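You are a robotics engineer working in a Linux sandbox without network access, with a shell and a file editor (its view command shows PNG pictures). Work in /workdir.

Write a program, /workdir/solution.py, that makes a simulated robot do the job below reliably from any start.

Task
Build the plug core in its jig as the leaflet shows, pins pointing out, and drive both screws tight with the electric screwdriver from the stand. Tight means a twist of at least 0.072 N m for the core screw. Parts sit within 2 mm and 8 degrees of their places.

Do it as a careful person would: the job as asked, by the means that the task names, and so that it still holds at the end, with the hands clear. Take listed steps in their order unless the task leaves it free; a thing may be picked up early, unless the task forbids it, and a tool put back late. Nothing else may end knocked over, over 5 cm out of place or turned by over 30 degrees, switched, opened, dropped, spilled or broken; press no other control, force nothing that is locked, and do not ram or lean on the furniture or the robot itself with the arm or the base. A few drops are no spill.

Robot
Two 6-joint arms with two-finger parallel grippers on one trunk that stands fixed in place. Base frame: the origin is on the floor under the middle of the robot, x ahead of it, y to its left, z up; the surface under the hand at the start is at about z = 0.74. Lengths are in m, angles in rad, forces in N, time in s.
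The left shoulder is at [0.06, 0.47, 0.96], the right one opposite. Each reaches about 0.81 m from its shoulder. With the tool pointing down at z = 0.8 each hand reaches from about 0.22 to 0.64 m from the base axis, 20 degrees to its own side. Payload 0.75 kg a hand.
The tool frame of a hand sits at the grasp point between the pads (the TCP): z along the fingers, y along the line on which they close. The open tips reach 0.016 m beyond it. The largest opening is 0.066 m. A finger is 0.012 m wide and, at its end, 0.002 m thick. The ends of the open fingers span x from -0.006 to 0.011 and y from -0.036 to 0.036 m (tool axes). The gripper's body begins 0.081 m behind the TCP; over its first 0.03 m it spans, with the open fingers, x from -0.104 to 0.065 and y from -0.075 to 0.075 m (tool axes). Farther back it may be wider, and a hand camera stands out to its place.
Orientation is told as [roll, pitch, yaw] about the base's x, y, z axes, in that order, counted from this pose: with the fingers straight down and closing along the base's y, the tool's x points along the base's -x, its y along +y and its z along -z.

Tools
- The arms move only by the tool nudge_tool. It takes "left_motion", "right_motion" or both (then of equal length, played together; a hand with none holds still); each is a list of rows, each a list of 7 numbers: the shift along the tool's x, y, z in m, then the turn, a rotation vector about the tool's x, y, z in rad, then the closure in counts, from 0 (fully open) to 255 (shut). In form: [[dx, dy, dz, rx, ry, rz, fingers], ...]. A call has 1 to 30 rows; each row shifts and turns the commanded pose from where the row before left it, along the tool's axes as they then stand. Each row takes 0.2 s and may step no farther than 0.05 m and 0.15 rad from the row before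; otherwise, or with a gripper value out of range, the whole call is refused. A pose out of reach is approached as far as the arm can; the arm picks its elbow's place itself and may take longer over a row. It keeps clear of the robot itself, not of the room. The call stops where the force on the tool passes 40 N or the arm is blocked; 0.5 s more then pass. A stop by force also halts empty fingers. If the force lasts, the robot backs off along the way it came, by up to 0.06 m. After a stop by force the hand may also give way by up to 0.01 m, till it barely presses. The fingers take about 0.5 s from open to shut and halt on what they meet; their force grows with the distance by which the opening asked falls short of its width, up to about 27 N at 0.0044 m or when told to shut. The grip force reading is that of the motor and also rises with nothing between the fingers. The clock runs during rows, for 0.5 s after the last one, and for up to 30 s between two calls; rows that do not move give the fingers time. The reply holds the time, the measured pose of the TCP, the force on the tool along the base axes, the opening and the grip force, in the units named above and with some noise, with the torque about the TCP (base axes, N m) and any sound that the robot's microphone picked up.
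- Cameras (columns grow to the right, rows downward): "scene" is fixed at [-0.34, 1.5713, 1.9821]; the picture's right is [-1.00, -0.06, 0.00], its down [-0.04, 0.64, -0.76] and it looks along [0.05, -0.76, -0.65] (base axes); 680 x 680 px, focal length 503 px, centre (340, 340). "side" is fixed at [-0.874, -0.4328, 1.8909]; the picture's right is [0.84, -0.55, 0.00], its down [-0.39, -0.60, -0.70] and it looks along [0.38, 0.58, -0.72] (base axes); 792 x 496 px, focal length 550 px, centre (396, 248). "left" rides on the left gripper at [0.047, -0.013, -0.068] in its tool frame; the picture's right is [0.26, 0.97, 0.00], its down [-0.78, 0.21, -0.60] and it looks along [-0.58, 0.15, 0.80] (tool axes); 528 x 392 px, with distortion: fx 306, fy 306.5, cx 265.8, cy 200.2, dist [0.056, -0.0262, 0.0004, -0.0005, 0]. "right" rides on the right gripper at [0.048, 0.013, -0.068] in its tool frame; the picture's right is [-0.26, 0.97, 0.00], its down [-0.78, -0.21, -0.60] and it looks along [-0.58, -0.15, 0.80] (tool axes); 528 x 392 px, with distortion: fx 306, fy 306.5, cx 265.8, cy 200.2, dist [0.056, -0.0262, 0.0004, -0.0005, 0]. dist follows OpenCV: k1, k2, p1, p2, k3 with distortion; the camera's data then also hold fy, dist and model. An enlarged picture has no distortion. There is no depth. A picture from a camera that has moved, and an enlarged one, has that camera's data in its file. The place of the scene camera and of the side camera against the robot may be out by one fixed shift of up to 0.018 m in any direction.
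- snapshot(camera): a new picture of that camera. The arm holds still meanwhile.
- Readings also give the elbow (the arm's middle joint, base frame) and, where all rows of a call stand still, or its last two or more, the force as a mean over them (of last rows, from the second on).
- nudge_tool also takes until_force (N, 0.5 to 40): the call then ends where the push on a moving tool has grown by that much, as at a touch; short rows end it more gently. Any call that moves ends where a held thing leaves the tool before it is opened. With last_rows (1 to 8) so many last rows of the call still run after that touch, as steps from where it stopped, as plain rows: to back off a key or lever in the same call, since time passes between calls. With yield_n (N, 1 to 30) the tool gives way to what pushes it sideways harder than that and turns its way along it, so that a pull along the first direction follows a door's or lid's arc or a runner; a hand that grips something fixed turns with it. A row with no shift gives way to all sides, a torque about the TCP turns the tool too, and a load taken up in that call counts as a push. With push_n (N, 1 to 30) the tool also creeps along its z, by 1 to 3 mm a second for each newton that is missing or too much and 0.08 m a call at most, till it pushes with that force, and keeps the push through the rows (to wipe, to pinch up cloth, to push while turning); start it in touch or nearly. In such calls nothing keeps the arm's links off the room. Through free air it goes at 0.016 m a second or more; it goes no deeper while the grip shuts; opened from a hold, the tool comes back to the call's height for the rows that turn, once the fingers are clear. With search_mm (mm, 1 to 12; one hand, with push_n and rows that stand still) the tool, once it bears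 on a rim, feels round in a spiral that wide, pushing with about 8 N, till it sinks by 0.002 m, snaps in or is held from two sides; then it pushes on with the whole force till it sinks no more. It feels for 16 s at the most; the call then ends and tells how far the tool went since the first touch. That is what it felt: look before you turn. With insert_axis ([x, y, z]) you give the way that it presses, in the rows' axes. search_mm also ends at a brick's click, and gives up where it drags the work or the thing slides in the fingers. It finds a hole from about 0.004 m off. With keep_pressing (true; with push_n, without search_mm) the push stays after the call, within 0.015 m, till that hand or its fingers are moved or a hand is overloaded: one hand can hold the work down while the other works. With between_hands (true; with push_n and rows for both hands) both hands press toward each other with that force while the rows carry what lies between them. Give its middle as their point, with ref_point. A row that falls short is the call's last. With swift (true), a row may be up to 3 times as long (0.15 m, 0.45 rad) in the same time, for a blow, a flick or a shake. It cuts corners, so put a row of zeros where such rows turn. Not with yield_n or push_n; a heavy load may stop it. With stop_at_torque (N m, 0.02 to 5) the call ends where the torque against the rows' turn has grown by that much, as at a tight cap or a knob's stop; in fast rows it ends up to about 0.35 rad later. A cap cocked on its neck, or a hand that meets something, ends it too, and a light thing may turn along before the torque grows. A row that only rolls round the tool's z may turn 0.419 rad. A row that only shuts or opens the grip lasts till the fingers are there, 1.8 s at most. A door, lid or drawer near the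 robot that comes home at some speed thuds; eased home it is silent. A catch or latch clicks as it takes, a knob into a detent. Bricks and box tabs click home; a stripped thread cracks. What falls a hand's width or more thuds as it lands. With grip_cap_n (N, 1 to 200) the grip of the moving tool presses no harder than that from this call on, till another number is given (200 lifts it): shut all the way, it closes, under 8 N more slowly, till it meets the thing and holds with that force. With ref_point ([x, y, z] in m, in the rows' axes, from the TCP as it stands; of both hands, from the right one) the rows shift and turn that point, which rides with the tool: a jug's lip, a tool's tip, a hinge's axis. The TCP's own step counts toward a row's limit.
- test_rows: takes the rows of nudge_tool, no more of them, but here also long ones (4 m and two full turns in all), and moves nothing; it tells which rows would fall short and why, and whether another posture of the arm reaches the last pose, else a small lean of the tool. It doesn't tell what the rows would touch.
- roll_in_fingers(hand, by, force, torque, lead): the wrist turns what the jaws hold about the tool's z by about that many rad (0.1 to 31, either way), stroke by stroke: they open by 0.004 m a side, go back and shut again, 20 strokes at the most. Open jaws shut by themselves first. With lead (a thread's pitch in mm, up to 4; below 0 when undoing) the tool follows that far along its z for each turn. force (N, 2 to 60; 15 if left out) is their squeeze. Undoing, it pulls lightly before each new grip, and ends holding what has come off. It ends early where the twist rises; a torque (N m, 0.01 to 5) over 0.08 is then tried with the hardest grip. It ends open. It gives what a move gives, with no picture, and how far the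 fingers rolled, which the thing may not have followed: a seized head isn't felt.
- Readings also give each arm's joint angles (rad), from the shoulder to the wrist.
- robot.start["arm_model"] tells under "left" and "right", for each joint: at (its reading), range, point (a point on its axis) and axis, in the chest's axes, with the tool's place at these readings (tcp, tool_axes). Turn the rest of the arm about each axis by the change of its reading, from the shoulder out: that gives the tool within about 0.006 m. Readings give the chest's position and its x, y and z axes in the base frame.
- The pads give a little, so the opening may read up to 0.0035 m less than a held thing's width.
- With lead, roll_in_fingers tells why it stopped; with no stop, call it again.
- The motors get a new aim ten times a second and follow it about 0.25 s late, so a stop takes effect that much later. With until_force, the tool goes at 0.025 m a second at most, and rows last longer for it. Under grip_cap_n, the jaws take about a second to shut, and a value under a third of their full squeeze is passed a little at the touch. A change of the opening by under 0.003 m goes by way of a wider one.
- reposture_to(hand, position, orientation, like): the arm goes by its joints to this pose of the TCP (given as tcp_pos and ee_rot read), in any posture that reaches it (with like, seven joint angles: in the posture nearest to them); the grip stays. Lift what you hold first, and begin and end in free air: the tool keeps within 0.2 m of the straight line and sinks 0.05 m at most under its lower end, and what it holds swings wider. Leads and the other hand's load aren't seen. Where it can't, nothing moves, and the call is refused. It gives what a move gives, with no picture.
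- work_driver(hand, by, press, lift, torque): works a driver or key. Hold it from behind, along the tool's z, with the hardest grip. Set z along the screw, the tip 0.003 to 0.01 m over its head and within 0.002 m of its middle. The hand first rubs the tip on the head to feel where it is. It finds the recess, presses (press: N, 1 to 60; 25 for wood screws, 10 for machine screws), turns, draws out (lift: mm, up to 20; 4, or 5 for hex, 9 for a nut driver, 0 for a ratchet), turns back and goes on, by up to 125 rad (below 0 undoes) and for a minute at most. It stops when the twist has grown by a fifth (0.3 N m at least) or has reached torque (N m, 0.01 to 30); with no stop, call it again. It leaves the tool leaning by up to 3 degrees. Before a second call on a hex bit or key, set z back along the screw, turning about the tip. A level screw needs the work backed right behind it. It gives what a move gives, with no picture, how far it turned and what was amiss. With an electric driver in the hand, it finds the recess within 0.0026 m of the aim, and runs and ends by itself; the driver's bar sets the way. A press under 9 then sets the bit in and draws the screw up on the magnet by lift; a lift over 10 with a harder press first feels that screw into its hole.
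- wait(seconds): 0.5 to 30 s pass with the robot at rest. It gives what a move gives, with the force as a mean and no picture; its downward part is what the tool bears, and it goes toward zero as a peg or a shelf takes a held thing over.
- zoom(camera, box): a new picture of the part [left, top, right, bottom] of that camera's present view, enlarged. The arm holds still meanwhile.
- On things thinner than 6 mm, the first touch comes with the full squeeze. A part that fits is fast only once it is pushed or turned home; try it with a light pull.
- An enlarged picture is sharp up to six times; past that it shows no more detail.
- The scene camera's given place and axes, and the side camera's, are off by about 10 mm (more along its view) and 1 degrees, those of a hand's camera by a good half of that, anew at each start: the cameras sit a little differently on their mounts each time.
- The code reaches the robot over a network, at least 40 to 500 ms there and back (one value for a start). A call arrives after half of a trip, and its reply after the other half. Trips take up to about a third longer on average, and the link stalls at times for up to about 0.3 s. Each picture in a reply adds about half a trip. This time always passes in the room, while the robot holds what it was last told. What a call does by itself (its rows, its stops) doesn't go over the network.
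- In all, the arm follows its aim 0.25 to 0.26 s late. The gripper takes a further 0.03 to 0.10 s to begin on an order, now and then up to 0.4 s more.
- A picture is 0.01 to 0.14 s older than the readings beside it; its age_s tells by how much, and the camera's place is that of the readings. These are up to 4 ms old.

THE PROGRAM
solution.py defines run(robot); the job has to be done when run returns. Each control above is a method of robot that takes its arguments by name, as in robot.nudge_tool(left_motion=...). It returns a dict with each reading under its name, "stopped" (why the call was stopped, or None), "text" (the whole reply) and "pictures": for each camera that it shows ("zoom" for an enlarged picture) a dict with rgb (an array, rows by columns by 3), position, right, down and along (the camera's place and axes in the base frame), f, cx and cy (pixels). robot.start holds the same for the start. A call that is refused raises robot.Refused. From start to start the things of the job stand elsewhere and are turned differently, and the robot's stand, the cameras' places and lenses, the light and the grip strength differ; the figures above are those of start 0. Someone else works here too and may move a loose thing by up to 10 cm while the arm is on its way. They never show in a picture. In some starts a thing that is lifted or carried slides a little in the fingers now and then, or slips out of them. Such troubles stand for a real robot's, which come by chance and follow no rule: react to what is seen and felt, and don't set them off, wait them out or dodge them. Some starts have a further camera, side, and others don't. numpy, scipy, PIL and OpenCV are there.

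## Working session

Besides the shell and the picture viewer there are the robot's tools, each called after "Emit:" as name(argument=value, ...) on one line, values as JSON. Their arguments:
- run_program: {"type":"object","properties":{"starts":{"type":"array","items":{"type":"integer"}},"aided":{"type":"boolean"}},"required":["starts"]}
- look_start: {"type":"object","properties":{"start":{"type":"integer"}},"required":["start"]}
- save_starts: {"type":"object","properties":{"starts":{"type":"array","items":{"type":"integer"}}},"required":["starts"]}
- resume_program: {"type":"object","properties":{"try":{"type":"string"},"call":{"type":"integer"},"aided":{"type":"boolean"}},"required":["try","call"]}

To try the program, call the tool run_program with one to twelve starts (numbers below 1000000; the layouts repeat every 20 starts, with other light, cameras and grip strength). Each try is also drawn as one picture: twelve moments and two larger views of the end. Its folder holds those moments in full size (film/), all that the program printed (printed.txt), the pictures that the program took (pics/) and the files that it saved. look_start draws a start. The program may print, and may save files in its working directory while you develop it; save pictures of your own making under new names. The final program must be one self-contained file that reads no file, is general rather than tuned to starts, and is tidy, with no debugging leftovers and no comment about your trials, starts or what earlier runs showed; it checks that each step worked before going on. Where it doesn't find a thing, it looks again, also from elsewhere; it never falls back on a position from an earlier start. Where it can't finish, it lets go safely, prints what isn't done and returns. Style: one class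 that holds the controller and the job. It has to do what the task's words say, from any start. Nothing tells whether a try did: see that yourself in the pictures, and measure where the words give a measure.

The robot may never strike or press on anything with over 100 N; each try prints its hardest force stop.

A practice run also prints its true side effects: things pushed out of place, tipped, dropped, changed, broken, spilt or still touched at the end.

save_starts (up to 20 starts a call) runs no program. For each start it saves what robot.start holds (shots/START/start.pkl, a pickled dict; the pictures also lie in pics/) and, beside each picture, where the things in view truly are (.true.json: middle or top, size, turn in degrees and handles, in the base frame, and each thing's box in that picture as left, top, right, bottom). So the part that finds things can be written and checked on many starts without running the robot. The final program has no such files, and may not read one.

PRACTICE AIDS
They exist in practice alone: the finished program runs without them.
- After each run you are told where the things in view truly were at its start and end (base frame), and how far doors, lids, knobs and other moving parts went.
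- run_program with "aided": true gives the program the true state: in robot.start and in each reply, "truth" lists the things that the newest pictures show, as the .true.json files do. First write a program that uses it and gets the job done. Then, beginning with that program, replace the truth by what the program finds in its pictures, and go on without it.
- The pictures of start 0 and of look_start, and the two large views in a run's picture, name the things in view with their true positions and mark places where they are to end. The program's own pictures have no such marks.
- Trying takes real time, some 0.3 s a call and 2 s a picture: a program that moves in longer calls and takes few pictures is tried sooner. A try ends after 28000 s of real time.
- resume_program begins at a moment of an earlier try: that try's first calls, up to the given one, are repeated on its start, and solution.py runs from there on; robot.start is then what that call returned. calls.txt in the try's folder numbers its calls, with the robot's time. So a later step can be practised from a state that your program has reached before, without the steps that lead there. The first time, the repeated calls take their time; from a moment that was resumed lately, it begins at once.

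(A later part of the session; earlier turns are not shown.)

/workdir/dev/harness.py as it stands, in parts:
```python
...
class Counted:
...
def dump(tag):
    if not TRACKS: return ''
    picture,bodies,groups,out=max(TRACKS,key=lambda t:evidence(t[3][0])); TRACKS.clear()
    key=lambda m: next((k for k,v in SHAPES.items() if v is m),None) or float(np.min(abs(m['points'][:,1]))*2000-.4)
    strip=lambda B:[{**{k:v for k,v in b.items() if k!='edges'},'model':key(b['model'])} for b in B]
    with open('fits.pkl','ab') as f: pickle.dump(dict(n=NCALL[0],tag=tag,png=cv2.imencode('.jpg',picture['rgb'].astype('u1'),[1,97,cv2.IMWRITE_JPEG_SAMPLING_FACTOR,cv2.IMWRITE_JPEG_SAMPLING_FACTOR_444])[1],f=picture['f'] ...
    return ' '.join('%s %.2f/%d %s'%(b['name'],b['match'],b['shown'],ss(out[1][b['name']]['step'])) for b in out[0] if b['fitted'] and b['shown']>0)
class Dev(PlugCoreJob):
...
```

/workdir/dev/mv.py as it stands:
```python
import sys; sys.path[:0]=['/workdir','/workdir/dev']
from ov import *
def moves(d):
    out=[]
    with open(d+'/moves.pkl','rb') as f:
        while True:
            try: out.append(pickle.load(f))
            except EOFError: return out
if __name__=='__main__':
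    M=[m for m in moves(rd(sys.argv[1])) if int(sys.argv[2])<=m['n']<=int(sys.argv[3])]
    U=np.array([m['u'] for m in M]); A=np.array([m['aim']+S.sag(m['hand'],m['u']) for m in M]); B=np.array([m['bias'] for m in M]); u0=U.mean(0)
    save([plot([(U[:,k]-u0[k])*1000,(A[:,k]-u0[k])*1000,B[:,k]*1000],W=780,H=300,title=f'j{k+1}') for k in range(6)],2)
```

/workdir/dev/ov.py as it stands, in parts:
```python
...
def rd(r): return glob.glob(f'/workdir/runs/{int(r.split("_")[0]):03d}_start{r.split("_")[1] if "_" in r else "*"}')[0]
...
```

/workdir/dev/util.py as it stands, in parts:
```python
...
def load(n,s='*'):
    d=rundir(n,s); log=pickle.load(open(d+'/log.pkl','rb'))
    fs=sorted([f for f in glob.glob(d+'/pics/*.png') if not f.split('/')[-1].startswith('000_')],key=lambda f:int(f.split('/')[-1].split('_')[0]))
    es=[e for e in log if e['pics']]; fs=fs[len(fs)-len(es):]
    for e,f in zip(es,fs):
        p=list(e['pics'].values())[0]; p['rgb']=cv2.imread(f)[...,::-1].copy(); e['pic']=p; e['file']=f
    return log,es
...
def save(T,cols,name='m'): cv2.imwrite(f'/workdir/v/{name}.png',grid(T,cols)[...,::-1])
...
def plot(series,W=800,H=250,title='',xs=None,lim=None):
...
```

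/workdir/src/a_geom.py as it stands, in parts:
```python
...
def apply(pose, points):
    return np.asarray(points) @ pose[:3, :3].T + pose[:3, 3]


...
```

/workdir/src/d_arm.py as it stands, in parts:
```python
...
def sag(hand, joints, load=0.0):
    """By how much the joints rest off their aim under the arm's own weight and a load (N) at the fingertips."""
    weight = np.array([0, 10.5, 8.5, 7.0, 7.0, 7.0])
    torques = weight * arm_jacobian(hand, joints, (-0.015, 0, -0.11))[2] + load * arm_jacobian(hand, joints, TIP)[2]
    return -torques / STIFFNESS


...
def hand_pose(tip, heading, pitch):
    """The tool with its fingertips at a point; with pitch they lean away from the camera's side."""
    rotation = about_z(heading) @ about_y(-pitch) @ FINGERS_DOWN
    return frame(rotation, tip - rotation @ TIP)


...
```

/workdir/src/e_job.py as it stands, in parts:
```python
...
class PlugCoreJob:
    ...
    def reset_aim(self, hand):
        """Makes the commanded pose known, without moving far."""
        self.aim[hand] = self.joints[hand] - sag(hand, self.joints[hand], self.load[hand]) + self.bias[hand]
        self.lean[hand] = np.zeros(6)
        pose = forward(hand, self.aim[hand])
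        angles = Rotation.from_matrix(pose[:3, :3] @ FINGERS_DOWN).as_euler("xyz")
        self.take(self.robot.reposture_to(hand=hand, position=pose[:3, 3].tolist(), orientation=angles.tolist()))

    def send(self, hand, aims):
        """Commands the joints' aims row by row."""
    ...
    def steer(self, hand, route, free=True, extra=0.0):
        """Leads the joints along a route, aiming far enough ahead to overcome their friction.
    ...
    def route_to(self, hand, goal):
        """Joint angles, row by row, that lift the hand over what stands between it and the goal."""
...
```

```bash
cd /workdir; ./lg 27_22 119 227 190 "CHECKPOINT|MAP|TRUTH"
```

```text
[119]study r jig 0.85/1752 (0.1 -0.2 0.3|-0.1 -0.0 -0.0) shell 0.90/2579 (-0.1 0.1|0.1) 1fork 0.95/232 (-0.2 0.7|-0.2)
[119]SITS 1fork True (-0.2 0.7|-0.2)
[119]STEP fit 2fork
[119]PLAN 2fork 1.8 right (0.0 -12.5 22.6|180.0 -36.0 90.0) 22 0 0.1s
[121]travel r [ 0.99  0.69  1.74 -1.03  0.58 -1.31] (1.6 0.9 -0.9|0.3 0.0 -0.1)
[122]study r holder 1.00/610 (0.7 -0.7 0.5|0.0 -0.0 0.2) 2fork 0.90/213 (0.1 -0.2|-0.3) divider 1.00/110 (-0.3 0.2|0.3) carrier 0.94/455 (0.2 -0.0|0.1) 1screw 1.00/65 (0.4 -0.2|0.1)
[126]approach 3 (0.1 0.9 0.3|-0.2 -0.3 -0.1)
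[127]study r holder 1.00/405 (0.7 0.5 -1.5|-0.0 -0.0 0.0) 2fork 0.88/260 (-0.5 -0.1|-0.0) divider 0.84/40 (0.5 -0.1|0.2)
[130]approach 3 (0.0 -0.4 0.4|-0.1 0.1 -0.1)
[131]pinch 2fork 22 20.7
[134]approach 3 (-0.3 -0.9 -0.3|-0.2 0.3 0.5)
[135]approach 1 (0.1 -1.5 0.6|-0.1 0.2 -0.2)
[136]travel r [ 0.94  1.14  0.8  -0.62  0.91 -1.84] (-0.0 -0.5 -2.6|-0.3 0.2 0.2)
[137]study r jig 0.96/1107 (-0.0 0.0 -0.7|-0.1 0.2 0.1) shell 0.90/1177 (-0.2 0.1|0.1) 1fork 0.92/178 (-0.3 0.5|-0.1) 2fork 0.89/302 (-0.6 -0.1 -0.9|-0.3 -0.4 -0.1)
[140]approach 3 (-0.8 0.2 0.3|0.1 0.1 -0.1)
[141]study r jig 0.96/800 (0.3 0.5 0.4|0.1 0.1 0.7) shell 0.90/2210 (-0.5 0.0|-0.7) 1fork 0.98/272 (-0.3 0.6|-0.3) 2fork 0.93/409 (-0.2 0.2 -0.9|-0.6 0.1 0.2)
[144]approach 3 (-0.2 -0.0 0.5|-0.4 0.6 -0.3)
[145]stir (1.1 2.2 4.9|0.3 -0.2 0.3) [-2.1, -1.8, 8.4]
[146]stir (1.0 2.0 4.9|0.4 0.2 -0.5) [-4.6, -8.0, 6.7]
[147]stir (0.9 2.3 4.9|0.2 -0.2 -0.1) [-5.5, -6.1, 7.8]
[148]stir (0.9 2.3 4.9|0.5 -0.2 -0.2) [-3.9, -4.5, 7.6]
[152]approach 2 (1.2 1.1 3.4|0.5 -0.3 0.2)
[153]approach 1 (0.6 -0.3 -0.6|-0.2 -0.2 -0.0)
[155]study r jig 0.92/1887 (0.1 -0.1 0.2|-0.3 0.0 -0.1) shell 0.80/2445 (-0.1 0.4|-1.0) 1fork 0.94/210 (-0.2 0.7|0.3) 2fork 0.58/214 (0.2 -1.5|0.1)
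[155]SITS 2fork True (0.2 -1.5|0.1)
[155]STEP fit divider
[155]PLAN divider 2.3 right (0.0 -13.5 21.2|180.0 -42.0 90.0) 26 0 0.1s
[157]travel r [ 0.93  0.62  1.97 -1.49  0.54 -0.9 ] (-0.2 0.3 -2.4|0.1 0.3 -0.2)
[158]study r holder 1.00/595 (-2.2 -0.1 -0.6|0.0 0.1 0.5) divider 1.00/220 (0.6 0.1|0.4) carrier 0.63/15 (0.2 -0.1|-0.5) 1screw 0.64/120 (1.7 -0.3|-0.2) 2screw 0.61/125 (0.3 -0.6|0.1)
[162]approach 3 (0.8 0.5 0.5|-0.0 -0.0 -0.1)
[163]study r holder 1.00/385 (-0.4 0.4 -1.2|0.0 0.0 0.1) divider 0.99/385 (0.4 -0.3|-0.0)
[168]approach 5 (0.4 0.1 0.3|0.3 -0.2 -0.1)
[170]pinch divider 26 32.1
[170]MISHAP the fingers missed the divider
[172]approach 2 (-0.0 -0.7 -0.2|0.2 0.2 0.3)
[173]approach 1 (-0.6 -0.7 -0.7|-0.0 0.4 -0.1)
[174]PLAN divider 2.3 right (0.0 -13.5 21.2|180.0 -42.0 90.0) 26 0 0.1s
[176]travel r [ 0.93  0.63  1.96 -1.48  0.54 -0.9 ] (0.7 1.4 1.9|0.3 -0.3 0.0)
[177]study r holder 1.00/615 (-0.3 -0.0 -0.1|-0.0 0.1 -0.0) divider 1.00/220 (0.5 2.8|0.3) 1screw 0.67/110 (1.7 -0.5|0.0) 2screw 0.64/125 (0.3 -0.4|0.1)
[180]approach 2 (-0.2 0.0 0.6|0.0 0.1 -0.0)
[181]study r holder 0.99/370 (0.1 0.8 -2.2|-0.1 0.0 0.1) divider 0.97/370 (0.2 2.5|0.2)
[185]approach 4 (-0.0 -0.1 0.3|-0.3 -0.4 0.1)
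[186]pinch divider 26 24.7
[189]approach 3 (-0.1 -0.8 -0.4|0.1 0.3 -0.1)
[190]approach 1 (-0.1 -1.7 -1.5|-0.2 0.3 0.0)
[191]travel r [ 0.95  1.15  0.84 -0.75  0.88 -1.72] (0.5 0.4 -0.7|-0.1 -0.3 0.0)
[192]study r jig 0.95/970 (-0.1 -0.2 -0.7|-0.1 0.2 0.0) shell 0.76/1212 (-0.1 0.3|-0.7) 2fork 0.65/217 (0.3 -1.2|-0.8) divider 0.86/336 (-0.3 0.2 -0.9|-2.0 -1.3 -0.3)
[193]approach 1 (-0.0 -0.9 -1.2|0.0 -0.4 0.0)
[194]study r jig 0.94/757 (0.4 0.1 0.7|0.2 0.0 0.6) shell 0.85/1851 (-0.4 0.3|-1.9) 1fork 1.00/69 (0.1 -0.2|0.2) 2fork 0.51/220 (1.2 -1.3|0.1) divider 0.98/504 (0.1 -0.5 -0.2|-10.4 -0.4 -0.2
[199]approach 5 (-0.8 -0.7 -1.5|-0.1 0.5 -0.3)
[200]stir (-1.6 3.2 10.3|0.7 0.4 0.1) [0.8, 0.2, 7.2]
[201]stir (-1.2 2.6 10.2|0.7 0.1 0.1) [1.3, 0.4, 7.3]
[204]approach 3 (1.2 1.4 2.5|0.1 -0.3 0.2)
[205]study r jig 0.98/812 (-0.0 -0.5 0.4|0.2 0.3 0.2) shell 0.77/1484 (0.1 0.4|-1.0) 2fork 0.54/256 (1.0 1.4|-0.9) divider 0.96/477 (-0.0 -0.2 0.4|-7.5 1.1 1.2)
[209]STOPPED stopped in row 1 (right hand): the force on the tool passed its limit at 45 N (the readings are from after the stop); the commanded pose is now the measured one
[210]MISHAP stopped in row 1 (right hand): the force on the tool passed its limit at 45 N (the readings are from after the stop); the commanded pose is now the measured one
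[212]approach 2 (-0.0 1.2 6.8|-0.3 0.0 0.4)
[213]approach 1 (0.3 6.6 21.5|0.2 -0.9 0.8)
[216]travel r [0.84 0.87 1.82 2.2  0.76 0.47] (0.4 6.0 5.2|0.8 -1.5 0.6)
[218]study r divider 1.00/450 (-0.0 -0.2 -0.2|-3.7 -0.4 -0.4)
[219]STOPPED stopped in row 1 (right hand): the force on the tool passed its limit at 42 N (the readings are from after the stop); the commanded pose is now the measured one
[222]approach 2 (-2.5 2.5 1.0|-0.1 -0.2 0.5)
[223]approach 1 (-0.5 1.0 0.7|0.2 -0.3 0.2)
[224]travel r [0.84 0.89 1.82 2.24 0.84 0.41] (0.4 1.8 -1.8|0.3 -0.7 0.6)
[226]study r divider 1.00/455 (-0.0 0.2 -0.2|-0.4 0.0 0.0)
[227]STOPPED stopped in row 1 (right hand): the force on the tool passed its limit at 48 N (the readings are from after the stop); the commanded pose is now the measured one
```

```bash
cd /workdir && python - <<'E'
import sys; sys.path[:0]=['dev']
from mv import *
for m in moves(rd('27_22')):
    if 156<=m['n']<=171 or 195<=m['n']<=219: print(m['n'],m['rows'],(S.apply(m['tool'],S.TIP)*1000).round(1),m['u'].round(2),(m['bias']*1000).round(0),np.round(m['F'],0),round(m['w'],1))
E
```

```text
156 1 [513.7 -18.6 798. ] [ 0.95  1.15  0.82 -0.65  0.9  -1.8 ] [  1. -10.   6.   2.   0.  -3.] [ 2.  3. -1.] 49.6
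157 23 [ 407.7 -189.2  794.1] [ 0.93  0.62  1.97 -1.49  0.54 -0.9 ] [  1. -10.   6.   2.   0.  -3.] [ 2.  2. -1.] 49.6
159 1 [ 406.8 -189.6  794.2] [ 0.93  0.62  1.97 -1.5   0.54 -0.89] [  0. -10.   6.   2.  -1.  -1.] [ 1.  1. -0.] 36.1
160 1 [ 407.5 -189.6  787.7] [ 0.93  0.64  1.97 -1.54  0.54 -0.84] [  0. -10.   6.   2.  -1.  -1.] [0. 0. 1.] 36.1
161 1 [ 406.5 -190.5  777.4] [ 0.93  0.67  1.97 -1.57  0.54 -0.8 ] [ 0. -6.  4.  2. -1. -1.] [-1. -0.  1.] 36.1
162 1 [ 406.8 -188.8  768.2] [ 0.93  0.7   1.96 -1.61  0.54 -0.76] [ 0. -4.  1.  1. -1. -1.] [-1. -1.  1.] 36.1
164 1 [ 407.3 -186.7  764.7] [ 0.93  0.71  1.95 -1.62  0.53 -0.74] [ 0. -3. -2.  1. -1. -2.] [-1. -1.  0.] 36.1
165 1 [ 407.2 -186.   760.7] [ 0.93  0.73  1.94 -1.63  0.54 -0.73] [ 0. -3. -2.  3. -1. -3.] [ 0. -1.  1.] 36.1
166 1 [ 408.1 -186.9  757.9] [ 0.93  0.74  1.94 -1.65  0.54 -0.71] [ 0. -3. -2.  1. -1. -2.] [ 1. -0.  1.] 36.1
167 1 [ 407.  -188.7  755.6] [ 0.93  0.74  1.94 -1.64  0.54 -0.72] [ 0. -2. -0. -1. -0. -1.] [0. 0. 1.] 36.1
168 1 [ 406.6 -187.9  756.4] [ 0.93  0.74  1.94 -1.64  0.54 -0.72] [ 1. -2. -0. -1. -0. -1.] [ 0.  1. -2.] 36.1
169 1 [ 406.8 -186.5  757.9] [ 0.93  0.74  1.94 -1.64  0.54 -0.72] [ 1. -2.  0. -2. -0. -0.] [ 0.  0. -1.] 0.0
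170 1 [ 407.2 -186.   758.5] [ 0.93  0.74  1.94 -1.65  0.54 -0.71] [ 1. -2.  0. -2. -0. -0.] [ 1.  1. -0.] 32.1
171 1 [ 406.8 -185.4  761.7] [ 0.94  0.73  1.95 -1.64  0.55 -0.73] [ 1. -2.  0. -2. -0. -0.] [ 0.  1. -1.] 32.1
195 1 [520.9 -15.5 784.6] [ 0.97  1.17  0.91 -0.92  0.8  -1.53] [-0. -1.  6.  1. -2. -2.] [1. 0. 1.] 24.7
196 1 [522.9 -16.2 781. ] [ 0.98  1.18  0.94 -1.04  0.78 -1.39] [ 1.  2.  6. -6. -2.  5.] [1. 0. 3.] 24.7
197 1 [522.9 -16.2 781. ] [ 0.98  1.18  0.94 -1.05  0.78 -1.39] [ 1.  4.  6. -4. -1.  5.] [1. 0. 4.] 24.7
198 1 [522.9 -16.2 781.1] [ 0.98  1.18  0.94 -1.05  0.78 -1.37] [ 2.  4.  6. -1. -0.  5.] [-0. -1.  4.] 24.7
199 1 [522.7 -16.2 781. ] [ 0.98  1.18  0.94 -1.05  0.78 -1.38] [2. 5. 6. 2. 0. 4.] [-0. -0.  5.] 24.7
200 20 [524.6 -15.9 779.4] [ 1.    1.21  0.95 -1.2   0.82 -1.26] [2. 6. 6. 5. 0. 2.] [1. 0. 7.] 24.8
201 7 [524.  -16.1 779.3] [ 1.    1.21  0.95 -1.19  0.82 -1.26] [2. 6. 6. 5. 0. 2.] [1. 0. 7.] 24.8
202 1 [519.5 -19.6 780.3] [ 1.    1.19  0.96 -1.15  0.83 -1.3 ] [2. 6. 6. 5. 0. 2.] [ 2.  3. -1.] 24.8
203 1 [520.3 -18.4 786.1] [ 1.    1.18  0.96 -1.16  0.83 -1.29] [ 2. -4.  9.  1. -0.  5.] [ 1.  4. -1.] 24.8
204 1 [520.4 -18.6 786.6] [ 1.    1.18  0.97 -1.16  0.83 -1.29] [ 2. -5.  9. -2. -0.  6.] [ 1.  2. -1.] 24.8
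206 1 [520.  -15.4 786.3] [ 1.03  1.21  0.97 -1.32  0.87 -1.16] [ 2. -6.  9. -3. -1.  6.] [0. 1. 0.] 24.8
207 1 [519.6 -11.1 796.8] [ 1.05  1.24  0.97 -1.47  0.95 -1.08] [ 2.  0.  9. -8.  1.  9.] [-10. -13.  24.] 24.8
208 1 [519.1  -8.9 798.6] [ 1.05  1.24  0.97 -1.48  0.96 -1.07] [  2.  20.   9. -11.   0.  26.] [-13. -15.  31.] 24.8
211 1 [518.7  -9.2 800.9] [ 1.06  1.24  0.97 -1.49  0.97 -1.06] [ -7.  39.   9. -10.  -2.  42.] [-6. -8. 15.] 24.8
212 1 [519.1  -9.6 799.9] [ 1.06  1.24  0.97 -1.49  0.96 -1.06] [-7. 36.  9. -8. -2. 38.] [-1. -0.  8.] 24.8
213 1 [518.8 -15.1 813.2] [ 1.05  1.2   1.   -1.46  0.96 -1.09] [-7. 25. 12. -6. -3. 31.] [ 1.  3. -1.] 24.8
216 58 [300.   -5.6 782.7] [0.84 0.87 1.82 2.2  0.76 0.47] [-7.  2. 12. -5. -3. 19.] [-0. -1.  2.] 24.8
```

```bash
cd /workdir && grep -E "^\[(155|170)\] TRUTH" runs/027_start22/log.txt | cut -c1-420; python dev/ov.py 27_22 141 155 163 177 194 205
```

```text
[155] TRUTH [('e shell', 520, -15, 758, -91.0, 0), ('e cover', 460, 173, 752, -59.0, 0), ('ct fork', 527, -16, 764, -91.0, 1), ('ct fork', 518, -16, 767, -91.0, 63), ('divider', 407, -187, 752, -86.0, 0), (' cutout', 468, -263, 748, 56.0, 0), ('carrier', 358, -121, 752, -86.0, 0), ('e screw', 361, -169, 755, -85.0, 14), ('e screw', 363, -202, 754, -85.0, 22), (' holder', 381, -134, 745, -86.0, 0), ('ll tray', 435, 21
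[170] TRUTH [('e shell', 520, -15, 758, -91.0, 0), ('e cover', 460, 173, 752, -59.0, 0), ('ct fork', 527, -16, 764, -91.0, 1), ('ct fork', 518, -16, 767, -91.0, 63), ('divider', 408, -187, 752, -86.0, 15), (' cutout', 468, -263, 748, 56.0, 0), ('carrier', 358, -122, 752, -86.0, 0), ('e screw', 361, -169, 755, -85.0, 14), ('e screw', 363, -202, 754, -85.0, 22), (' holder', 381, -134, 745, -86.0, 0), ('wdriver', 589, -
```

View /workdir/v/m.png

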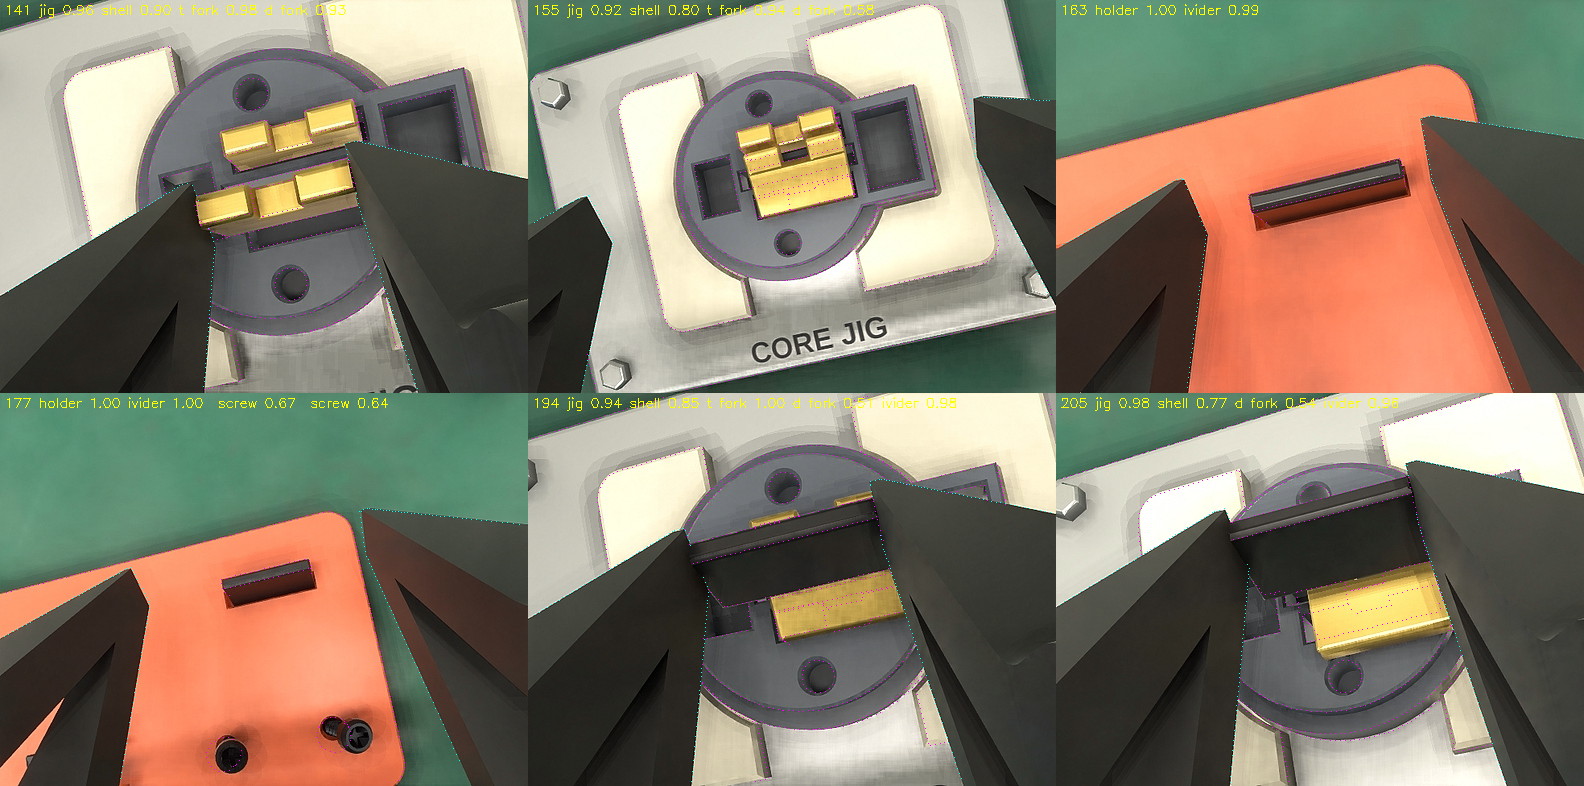

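```bash
cd /workdir && for s in 20 22 24 26; do echo == $s; grep -E "PLAN|stir|pinch|SITS|MISHAP" runs/027_start$s/log.txt | sed -E 's/first /1/; s/second /2/; s/ \| /|/; s/\] +/]/; s/\|[-0-9. ]+\) \[/) [/; s/ 0\.[0-9]s//' | cut -c1-78 | head -64 | paste - - ; done
```

```text
== 20
[49]PLAN shell 0.0 left (5.8 0.0 19.8|180.0 -6.0 180.0) 50 0	[63]pinch shell 50 49.0
[69]MISHAP stopped in row 4 (left hand): the held thing left the tool; the com	[76]PLAN shell 0.0 left (5.8 0.0 19.8|180.0 -6.0 180.0) 50 0
[88]pinch shell 50 49.0	[104]stir (0.7 0.8 3.9) [-0.1, 0.2, 3.3]
[105]stir (0.9 0.9 3.4) [-3.2, 4.1, 11.4]	[106]stir (1.0 1.3 3.3) [-4.8, 4.6, 11.0]
[107]stir (0.9 1.3 3.3) [-5.3, 3.9, 11.8]	[114]SITS shell True (-0.3 0.1 0.0|0.0 -0.0 0.3)
[114]PLAN 1fork 0.0 left (0.0 4.2 26.0|-180.0 0.0 -90.0) 22 0	[132]pinch 1fork 22 20.6
[147]stir (0.7 1.6 0.9) [3.2, -1.9, -0.7]	[148]stir (1.6 1.1 -0.8) [-0.5, 1.6, 0.7]
[155]SITS 1fork True (0.4 0.3 0.0|0.0 0.0 0.4)	[155]PLAN 2fork 0.0 left (0.0 4.2 26.0|-180.0 0.0 -90.0) 22 0
[170]pinch 2fork 22 21.1	[176]MISHAP stopped in row 12 (left hand): the held thing left the tool; the c
== 22
[42]PLAN shell 2.3 left (-12.5 -1.1 14.9|180.0 -36.0 5.0) 50 0	[57]pinch shell 50 49.2
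[70]stir (-0.7 0.7 1.4) [1.1, -0.2, 1.7]	[71]stir (-0.6 1.0 1.5) [-3.6, 7.0, 7.4]
[72]stir (-0.5 1.0 1.3) [-6.9, 9.6, 8.3]	[73]stir (-0.4 1.2 1.4) [-6.4, 8.7, 11.3]
[80]SITS shell True (-0.1 0.2 0.0|-0.0 -0.0 -0.8)	[80]PLAN 1fork 2.2 right (0.0 -12.5 22.6|180.0 -36.0 90.0) 22 0
[99]pinch 1fork 22 20.4	[111]stir (1.0 -0.5 1.7) [1.2, 0.9, -0.6]
[112]stir (0.9 0.3 -0.4) [-1.5, -3.1, 0.9]	[119]SITS 1fork True (-0.2 0.7 -0.0|-0.0 0.0 -0.2)
[119]PLAN 2fork 1.8 right (0.0 -12.5 22.6|180.0 -36.0 90.0) 22 0	[131]pinch 2fork 22 20.7
[145]stir (1.1 2.2 4.9) [-2.1, -1.8, 8.4]	[146]stir (1.0 2.0 4.9) [-4.6, -8.0, 6.7]
[147]stir (0.9 2.3 4.9) [-5.5, -6.1, 7.8]	[148]stir (0.9 2.3 4.9) [-3.9, -4.5, 7.6]
[155]SITS 2fork True (0.2 -1.5 -0.0|0.0 0.0 0.1)	[155]PLAN divider 2.3 right (0.0 -13.5 21.2|180.0 -42.0 90.0) 26 0
[170]pinch divider 26 32.1	[170]MISHAP the fingers missed the divider
[174]PLAN divider 2.3 right (0.0 -13.5 21.2|180.0 -42.0 90.0) 26 0	[186]pinch divider 26 24.7
[200]stir (-1.6 3.2 10.3) [0.8, 0.2, 7.2]	[201]stir (-1.2 2.6 10.2) [1.3, 0.4, 7.3]
[210]MISHAP stopped in row 1 (right hand): the force on the tool passed its li	
== 24
[38]PLAN shell 0.4 right (10.1 0.0 17.3|180.0 -24.0 180.0) 50 0	[54]pinch shell 50 49.1
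[66]stir (-1.3 0.2 1.7) [-0.9, -1.1, 6.6]	[67]stir (-1.5 0.4 1.7) [-1.6, -3.6, 10.0]
[68]stir (-1.6 0.5 1.6) [-4.3, -5.7, 11.5]	[69]stir (-1.6 0.6 1.6) [-4.5, -4.2, 14.1]
[76]SITS shell True (0.0 -0.3 0.0|-0.0 -0.0 -0.6)	[76]PLAN 1fork 0.0 right (0.0 -4.2 26.0|180.0 0.0 90.0) 22 0
[95]pinch 1fork 22 20.9	[110]stir (-1.1 1.7 -0.3) [2.6, 3.1, -0.3]
[111]stir (-1.1 2.3 -1.2) [-1.1, -1.2, 7.4]	[118]SITS 1fork True (-0.3 0.1 0.0|-0.0 0.0 1.0)
[118]PLAN 2fork 0.0 right (0.0 4.2 26.0|-180.0 0.0 -90.0) 22 0	[134]pinch 2fork 22 20.6
[147]stir (-0.3 0.8 0.4) [1.8, 2.4, 0.1]	[148]stir (-0.6 1.1 -0.1) [-0.4, -3.0, 7.6]
[155]SITS 2fork True (-0.4 0.8 0.0|-0.0 -0.0 0.2)	[155]PLAN divider 1.1 right (0.0 -10.3 24.2|180.0 -12.0 90.0) 26 0
[169]pinch divider 26 25.0	[183]stir (-2.7 3.4 7.3) [1.2, 1.2, 3.5]
[184]stir (-3.1 3.7 7.2) [-1.9, -2.3, 6.8]	[194]stir (1.2 0.1 1.7) [0.0, -1.6, 0.5]
[195]stir (0.6 0.4 -0.3) [-1.1, -1.4, 4.3]	[202]SITS divider True (1.0 -1.2 -0.0|0.0 0.0 0.4)
[202]PLAN cutout -1.0 right (-5.8 0.0 25.5|180.0 -6.0 -0.0) 12 1	[217]pinch cutout 12 11.0
[230]stir (0.0 0.7 0.3) [2.5, 3.2, -0.4]	[231]stir (-0.4 0.5 -4.1) [-0.8, -0.8, 3.1]
[238]SITS cutout True (0.2 0.3 -0.0|-0.0 0.0 -0.9)	[238]PLAN carrier 0.0 right (4.2 0.0 26.0|180.0 0.0 180.0) 17 0
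[253]pinch carrier 17 16.2	[267]stir (1.0 0.1 1.0) [-0.2, -0.9, -0.2]
[268]stir (0.2 0.4 -2.5) [-0.9, -1.2, 2.8]	[275]SITS carrier True (0.3 0.2 -0.0|0.0 0.0 -0.1)
[275]PLAN cover 0.0 right (-4.2 0.0 23.5|180.0 0.0 -0.0) 50 0	[288]pinch cover 50 49.2
[303]stir (1.0 1.3 1.0) [-0.8, -2.7, 4.8]	[304]stir (0.8 1.4 1.1) [-2.7, -2.6, 5.8]
[311]SITS cover True (0.3 0.0 0.0|0.0 0.0 0.7)	[311]PLAN 1screw 0.0 right (-1.1 -4.1 33.5|180.0 0.0 75.0) 8.6 1
[326]pinch 1screw 8.6 15.2	[326]MISHAP the fingers missed the 1screw
[330]PLAN 1screw 0.0 right (-1.1 -4.1 33.5|180.0 0.0 75.0) 8.6 1	[334]MISHAP the 1screw is not where it was
[343]PLAN 1screw 0.0 right (-1.1 -4.1 33.5|180.0 0.0 75.0) 8.6 1	[347]MISHAP the 1screw is not where it was
[356]PLAN 1screw 0.0 right (-1.1 -4.1 33.5|180.0 0.0 75.0) 8.6 1	[360]MISHAP the 1screw is not where it was
[369]PLAN 1screw 0.0 right (-1.1 -4.1 33.5|180.0 0.0 75.0) 8.6 1	[373]MISHAP the 1screw is not where it was
[382]PLAN 1screw 0.0 right (-1.1 -4.1 33.5|180.0 0.0 75.0) 8.6 1	[386]MISHAP the 1screw is not where it was
== 26
[48]PLAN shell 0.6 left (-7.3 0.0 19.1|180.0 -12.0 -0.0) 50 0	[65]pinch shell 50 48.8
[80]MISHAP stopped in row 1 (left hand): the held thing left the tool; the com	[121]PLAN shell 0.2 right (7.3 0.0 19.1|180.0 -12.0 180.0) 50 0
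[141]pinch shell 50 48.8	[153]stir (1.0 0.2 0.7) [-0.3, -2.7, 2.7]
[154]stir (0.8 0.3 0.5) [-3.4, -7.0, 8.0]	[161]SITS shell True (-0.2 -0.5 0.0|-0.0 -0.0 0.2)
[161]PLAN 1fork 0.2 right (0.0 -7.3 24.8|180.0 -12.0 90.0) 22 0	[176]pinch 1fork 22 20.9
[191]stir (-2.3 1.1 7.7) [1.7, 1.6, 2.8]	[192]stir (-2.3 0.9 7.6) [-0.6, 0.4, 5.8]
[201]stir (-0.8 -0.3 7.7) [-2.3, -3.3, 2.3]	[202]stir (-2.5 1.0 7.6) [-1.0, -1.0, 2.9]
[211]stir (0.8 -0.6 3.9) [-1.8, -2.2, 0.5]	[212]stir (0.4 0.6 0.9) [-4.2, -4.7, 4.3]
[219]SITS 1fork True (-0.0 -0.4 0.0|0.0 -0.0 -3.6)	[219]PLAN 2fork 0.1 right (0.0 -7.3 24.8|180.0 -12.0 90.0) 22 0
[232]pinch 2fork 22 20.6	[246]stir (-4.3 1.4 6.9) [1.4, 2.6, 3.6]
[247]stir (-4.6 2.1 6.6) [-1.8, -0.9, 10.2]	[256]stir (0.5 -0.4 3.9) [-2.1, -2.2, -0.5]
[257]stir (-0.0 -0.0 0.1) [0.4, 0.2, -0.5]	[264]SITS 2fork True (-0.2 0.3 0.0|-0.0 -0.0 -0.1)
[264]PLAN divider 0.2 right (0.0 7.3 24.8|-180.0 -12.0 -90.0) 26 1	[279]pinch divider 26 24.9
[295]stir (1.9 1.4 8.7) [-2.0, -1.6, 2.3]	[296]stir (2.1 -0.3 8.5) [0.2, -0.9, 3.4]
[303]stir (3.4 -2.8 8.8) [1.7, 3.0, 5.2]	[304]stir (3.6 -2.8 8.8) [-1.5, -0.7, 9.2]
[311]stir (3.9 -3.6 8.9) [2.0, 2.4, 0.4]	[312]stir (3.8 -3.6 8.6) [2.0, 1.2, 7.1]
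[322]stir (3.0 -2.7 8.9) [-2.3, -1.9, 5.9]	[323]stir (3.2 -3.2 8.9) [-0.5, -1.7, 7.5]
[323]MISHAP the divider does not go in	[335]stir (15.6 117.0 -14.1) [-2.0, -1.1, 9.5]
[341]PLAN divider 0.3 right (0.0 -5.8 25.5|180.0 -6.0 90.0) 26 0	[359]pinch divider 26 25.2
[374]stir (-0.2 2.2 6.3) [2.8, 3.1, 2.3]	[375]stir (-0.6 2.3 6.2) [0.4, 0.1, 8.5]
[376]stir (-2.0 2.3 6.5) [-0.9, 0.1, 5.3]	[377]stir (-2.1 2.2 6.3) [0.9, 0.9, 6.4]
[386]stir (0.6 -1.0 2.2) [-2.8, -3.0, 0.1]	[387]stir (0.1 -0.5 -1.4) [-1.6, -1.7, 4.4]
[394]SITS divider True (0.6 -0.7 0.0|0.0 0.0 0.3)	[394]PLAN cutout inf left (0.0 -16.3 15.5|180.0 -48.0 90.0) 8 0
    t=time.process_time(); r=super().plan_stopover(name,goals); G=GRIPS[kind_o	
```

```bash
cd /workdir && for s in 20 22 24 26; do echo == $s; grep TRUTH runs/027_start$s/log.txt | head -9 | grep -oE "^\[[0-9]+\]|\('e screw[^)]*\)" | sed "s/('e screw', /(/" | tr '\n' ' '; echo; done; ./lg 27_25 44 100 200 | head -40
```

```text
== 20
[69] (276, 33, 755, -96.0, 0) (273, 1, 755, -96.0, 0) [114] (276, 33, 755, -96.0, 0) (273, 1, 755, -96.0, 0) [155] (275, 33, 755, -95.0, 0) (272, 1, 755, -95.0, 0) [176] (276, 35, 755, -95.0, 0) (273, 3, 755, -95.0, 0) [234] (276, 35, 755, -95.0, 0) (273, 3, 755, -95.0, 0) 
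== 22
[80] (362, -169, 755, -87.0, 0) (363, -201, 755, -87.0, 0) [119] (361, -169, 755, -86.0, 0) (363, -201, 755, -86.0, 0) [155] (361, -169, 755, -85.0, 14) (363, -202, 754, -85.0, 22) [170] (361, -169, 755, -85.0, 14) (363, -202, 754, -85.0, 22) [210] (361, -170, 754, -84.0, 23) (363, -201, 754, -84.0, 23) [260] (361, -170, 754, -84.0, 23) (363, -201, 754, -84.0, 23) 
== 24
[76] [118] [155] [202] [238] [275] [311] [326] (363, -267, 754, -77.0, 22) (368, -295, 755, -80.0, 0) [334] (363, -267, 754, -77.0, 22) (368, -295, 755, -80.0, 0) 
== 26
[80] [161] [219] [264] [323] [394] [394] 
[47]travel l [-0.47  1.1   0.92 -0.31  1.56 -0.48] (2.3 0.3 1.4|-0.4 -0.3 -0.0)
[48]study l shell 0.69/2197 (1.3 0.5 1.8|0.0 -0.1 -0.9)
[51]approach 2 (-0.2 -0.1 0.0|0.0 0.2 0.2)
[52]study l shell 0.65/3473 (-0.1 0.6 0.1|-0.1 -0.1 0.1)
[56]approach 4 (-0.3 -0.2 0.3|0.1 0.2 -0.1)
[58]pinch shell 50 57.6
[58]MISHAP the fingers missed the shell
[60]approach 2 (0.1 0.3 2.1|0.1 0.2 0.0)
[61]approach 1 (-0.4 0.6 1.9|-0.2 -0.2 -0.4)
[62]PLAN shell 1.9 left (-11.2 -2.0 16.1|180.0 -30.0 10.0) 50 0 0.1s
[64]travel l [-0.46  1.08  0.95 -0.34  1.53 -0.52] (-0.8 1.7 -1.2|0.3 0.3 0.3)
[65]study l shell 0.65/2202 (5.9 2.8 0.4|0.1 -0.1 12.6)
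[69]approach 3 (0.5 -0.1 -0.5|-0.0 -0.1 0.0)
[70]study l shell 0.65/3475 (0.3 0.5 -0.8|-0.1 -0.1 2.9)
[78]approach 8 (-0.8 1.5 -7.8|0.2 0.0 -0.2)
[79]STOPPED stopped in row 1 (left hand): the force on the tool passed its limit at 53 N (the readings are from after the stop); the commanded pose is now the measured one
[80]pinch shell 50 40.6
[80]MISHAP stopped in row 1 (left hand): the force on the tool passed its limit at 53 N (the readings are from after the stop); the commanded pose is now the measured one
[81]STOPPED stopped in row 1 (left hand): the force on the tool passed its limit at 45 N (the readings are from after the stop); the commanded pose is now the measured one
[84]approach 2 (0.3 0.0 6.7|0.3 0.1 0.3)
[85]STOPPED stopped in row 1 (left hand): the held thing left the tool; the commanded pose is now the measured one
[88]approach 2 (-0.0 -0.1 7.6|0.1 0.2 0.1)
[90]approach 2 (5.3 -2.6 10.9|-0.9 -0.7 0.6)
[91]PLAN shell 1.9 left (-12.5 -1.1 14.9|180.0 -36.0 5.0) 50 0 0.1s
[93]travel l [-0.42  1.11  0.94 -0.42  1.57 -0.61] (0.7 -1.4 -0.4|-0.6 0.4 -0.1)
[94]study l shell 0.20/2105 (1.3 5.2 -1.5|0.0 0.0 0.5)
[95]study l shell 0.24/1610 (-0.6 4.2 0.2|-0.0 0.0 2.4)
[95]MISHAP the shell is not where it was
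[97]approach 2 (-0.0 0.6 2.1|0.0 0.2 0.0)
[98]approach 1 (1.1 -0.8 0.5|-0.0 -0.1 0.4)
[100]travel l [-0.62  0.74  1.15 -0.06  1.48 -0.05] (-2.6 0.7 -1.2|-0.0 0.6 -0.2)
```

```bash
cd /workdir && cat > dev/t9.py <<'E'
def run(robot):
    j=Dev(Counted(robot)); h='right'; out=[]
    j.reset_aim(h)
    j.steer(h,j.route_to(h,hand_pose((0.40,-0.02,0.86),0.3,0.1)))
    a0=j.aim[h].copy()
    def go(a,rows=1):
        j.send(h,np.linspace(j.aim[h],a,rows+1)[1:]); out.append(dict(t=j.reading['time_s'],aim=a.copy(),u=j.joints[h].copy(),rows=rows,F=j.reading[h+'_contact_force']))
    for d in (0,20,14,16,10,-20,-10,-13):
        a=a0+d*0.001*np.array([1,1,-1,1,1,1])
        for k in range(5): go(a)
        for k in range(2): go(a,15)
    pickle.dump(out,open('out.pkl','wb'))
E
./mk t9
```

```text
(no output)
```

Emit:
run_program(starts=[22,26], aided=true)

```text
start 22: the program ran to its end; ended at 93 s after 58 calls; force stops 0; side effects: none; picture: runs/028_start22/film.png
truly, at the start (base frame, m): core shell middle [0.426, 0.254, 0.75], turned -149.0 degrees; core cover middle [0.46, 0.173, 0.752], turned -59.0 degrees; contact fork middle [0.4, -0.082, 0.752], turned -87.0 degrees; contact fork middle [0.403, -0.134, 0.752], turned -87.0 degrees; divider middle [0.407, -0.188, 0.752], turned -87.0 degrees; thermal cutout middle [0.468, -0.263, 0.748], turned 56.0 degrees; prong carrier middle [0.359, -0.124, 0.752], turned -87.0 degrees; core screw middle [0.362, -0.169, 0.755], turned -87.0 degrees; core screw middle [0.363, -0.201, 0.755], turned -87.0 degrees; electric cross screwdriver middle [0.589, -0.23, 0.899], turned -90.0 degrees; core parts holder middle [0.382, -0.135, 0.745], turned -87.0 degrees; shell tray middle [0.435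, 0.214, 0.747], turned -59.0 degrees; way bar (green end pushed in: it drives in; red: o middle [0.584, -0.23, 0.848], slid to 0.005 (shut -0.005, open 0.005); electric cross screwdriver shaft middle [0.59, -0.23, 0.795], turned to 0.0 degrees (shut 0.0, open 360.0)
truly, at the end (base frame, m): core shell middle [0.426, 0.254, 0.75], turned -149.0 degrees; core cover middle [0.46, 0.173, 0.752], turned -59.0 degrees; contact fork middle [0.4, -0.082, 0.752], turned -87.0 degrees; contact fork middle [0.403, -0.134, 0.752], turned -87.0 degrees; thermal cutout middle [0.468, -0.263, 0.748], turned 56.0 degrees; prong carrier middle [0.359, -0.124, 0.752], turned -87.0 degrees; core parts holder middle [0.382, -0.135, 0.745], turned -87.0 degrees; shell tray middle [0.435, 0.214, 0.747], turned -59.0 degrees; way bar (green end pushed in: it drives in; red: o middle [0.584, -0.23, 0.848], slid to 0.005 (shut -0.005, open 0.005); electric cross screwdriver middle [0.589, -0.23, 0.899], turned -90.0 degrees; core leaflet middle [0.811, 0.094, 0.873], turned -77.0 degrees
truly, parts that move: way bar (green end pushed in: it drives in; red: o slides from -5 (shut) to 5 (open) mm: 5 at the start, 5 to 5 on the way, 5 at the end; electric cross screwdriver shaft turns from 0 (shut) to 360 (open) degrees: 0 at the start, 0 to 0 on the way, 0 at the end

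start 26: the program ran to its end; ended at 101 s after 58 calls; force stops 0; side effects: none; picture: runs/028_start26/film.png
truly, at the start (base frame, m): core shell middle [0.361, 0.267, 0.75], turned -80.0 degrees; core cover middle [0.377, 0.174, 0.752], turned -80.0 degrees; thermal cutout middle [0.409, -0.186, 0.748], turned 169.0 degrees; prong carrier middle [0.29, -0.185, 0.752], turned -112.0 degrees; electric cross screwdriver middle [0.489, -0.23, 0.899], turned -90.0 degrees; way bar (green end pushed in: it drives in; red: o middle [0.484, -0.23, 0.848], slid to 0.005 (shut -0.005, open 0.005); electric cross screwdriver shaft middle [0.49, -0.23, 0.795], turned to 0.0 degrees (shut 0.0, open 360.0); core parts holder middle [0.306, -0.205, 0.745], turned -112.0 degrees; shell tray middle [0.369, 0.221, 0.747], turned -80.0 degrees; core leaflet middle [0.642, -0.031, 0.873], turned -85.0 degrees
truly, at the end (base frame, m): core shell middle [0.361, 0.267, 0.75], turned -80.0 degrees; core cover middle [0.377, 0.174, 0.752], turned -80.0 degrees; thermal cutout middle [0.409, -0.186, 0.748], turned 169.0 degrees; prong carrier middle [0.29, -0.185, 0.752], turned -112.0 degrees; electric cross screwdriver middle [0.489, -0.23, 0.899], turned -90.0 degrees; electric cross screwdriver shaft middle [0.49, -0.23, 0.795], turned to 0.0 degrees (shut 0.0, open 360.0); core leaflet middle [0.642, -0.031, 0.873], turned -85.0 degrees; core parts holder middle [0.306, -0.205, 0.745], turned -112.0 degrees; shell tray middle [0.369, 0.221, 0.747], turned -80.0 degrees
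truly, parts that move: way bar (green end pushed in: it drives in; red: o slides from -5 (shut) to 5 (open) mm: 5 at the start, 5 to 5 on the way, 5 at the end; electric cross screwdriver shaft turns from 0 (shut) to 360 (open) degrees: 0 at the start, 0 to 0 on the way, 0 at the end
```

```bash
cd /workdir && python - <<'E'
import sys; sys.path[:0]=['dev']
from mv import *
T=[]
D=[pickle.load(open(rd(f'28_{s}')+'/out.pkl','rb')) for s in (22,26)]
for k in range(6):
    ser=[]
    for o in D:
        a0=o[0]['aim']; ser.append([(m['u']-S.sag('right',m['u'])-a0)[k]*1000 for m in o])
    ser.append([(m['aim']-a0)[k]*1000 for m in o])
    T.append(plot(ser,W=780,H=300,title=f'j{k+1}',xs=[m['t'] for m in D[0]]))
save(T,2); print(np.diff([m['t'] for m in D[0]])[:8],D[0][0]['u'])
E
```

```text
[0.7 0.8 0.8 0.8 3.6 3.6 0.8 0.7] [ 0.94  0.98  0.77 -0.06  1.31  0.66]
```

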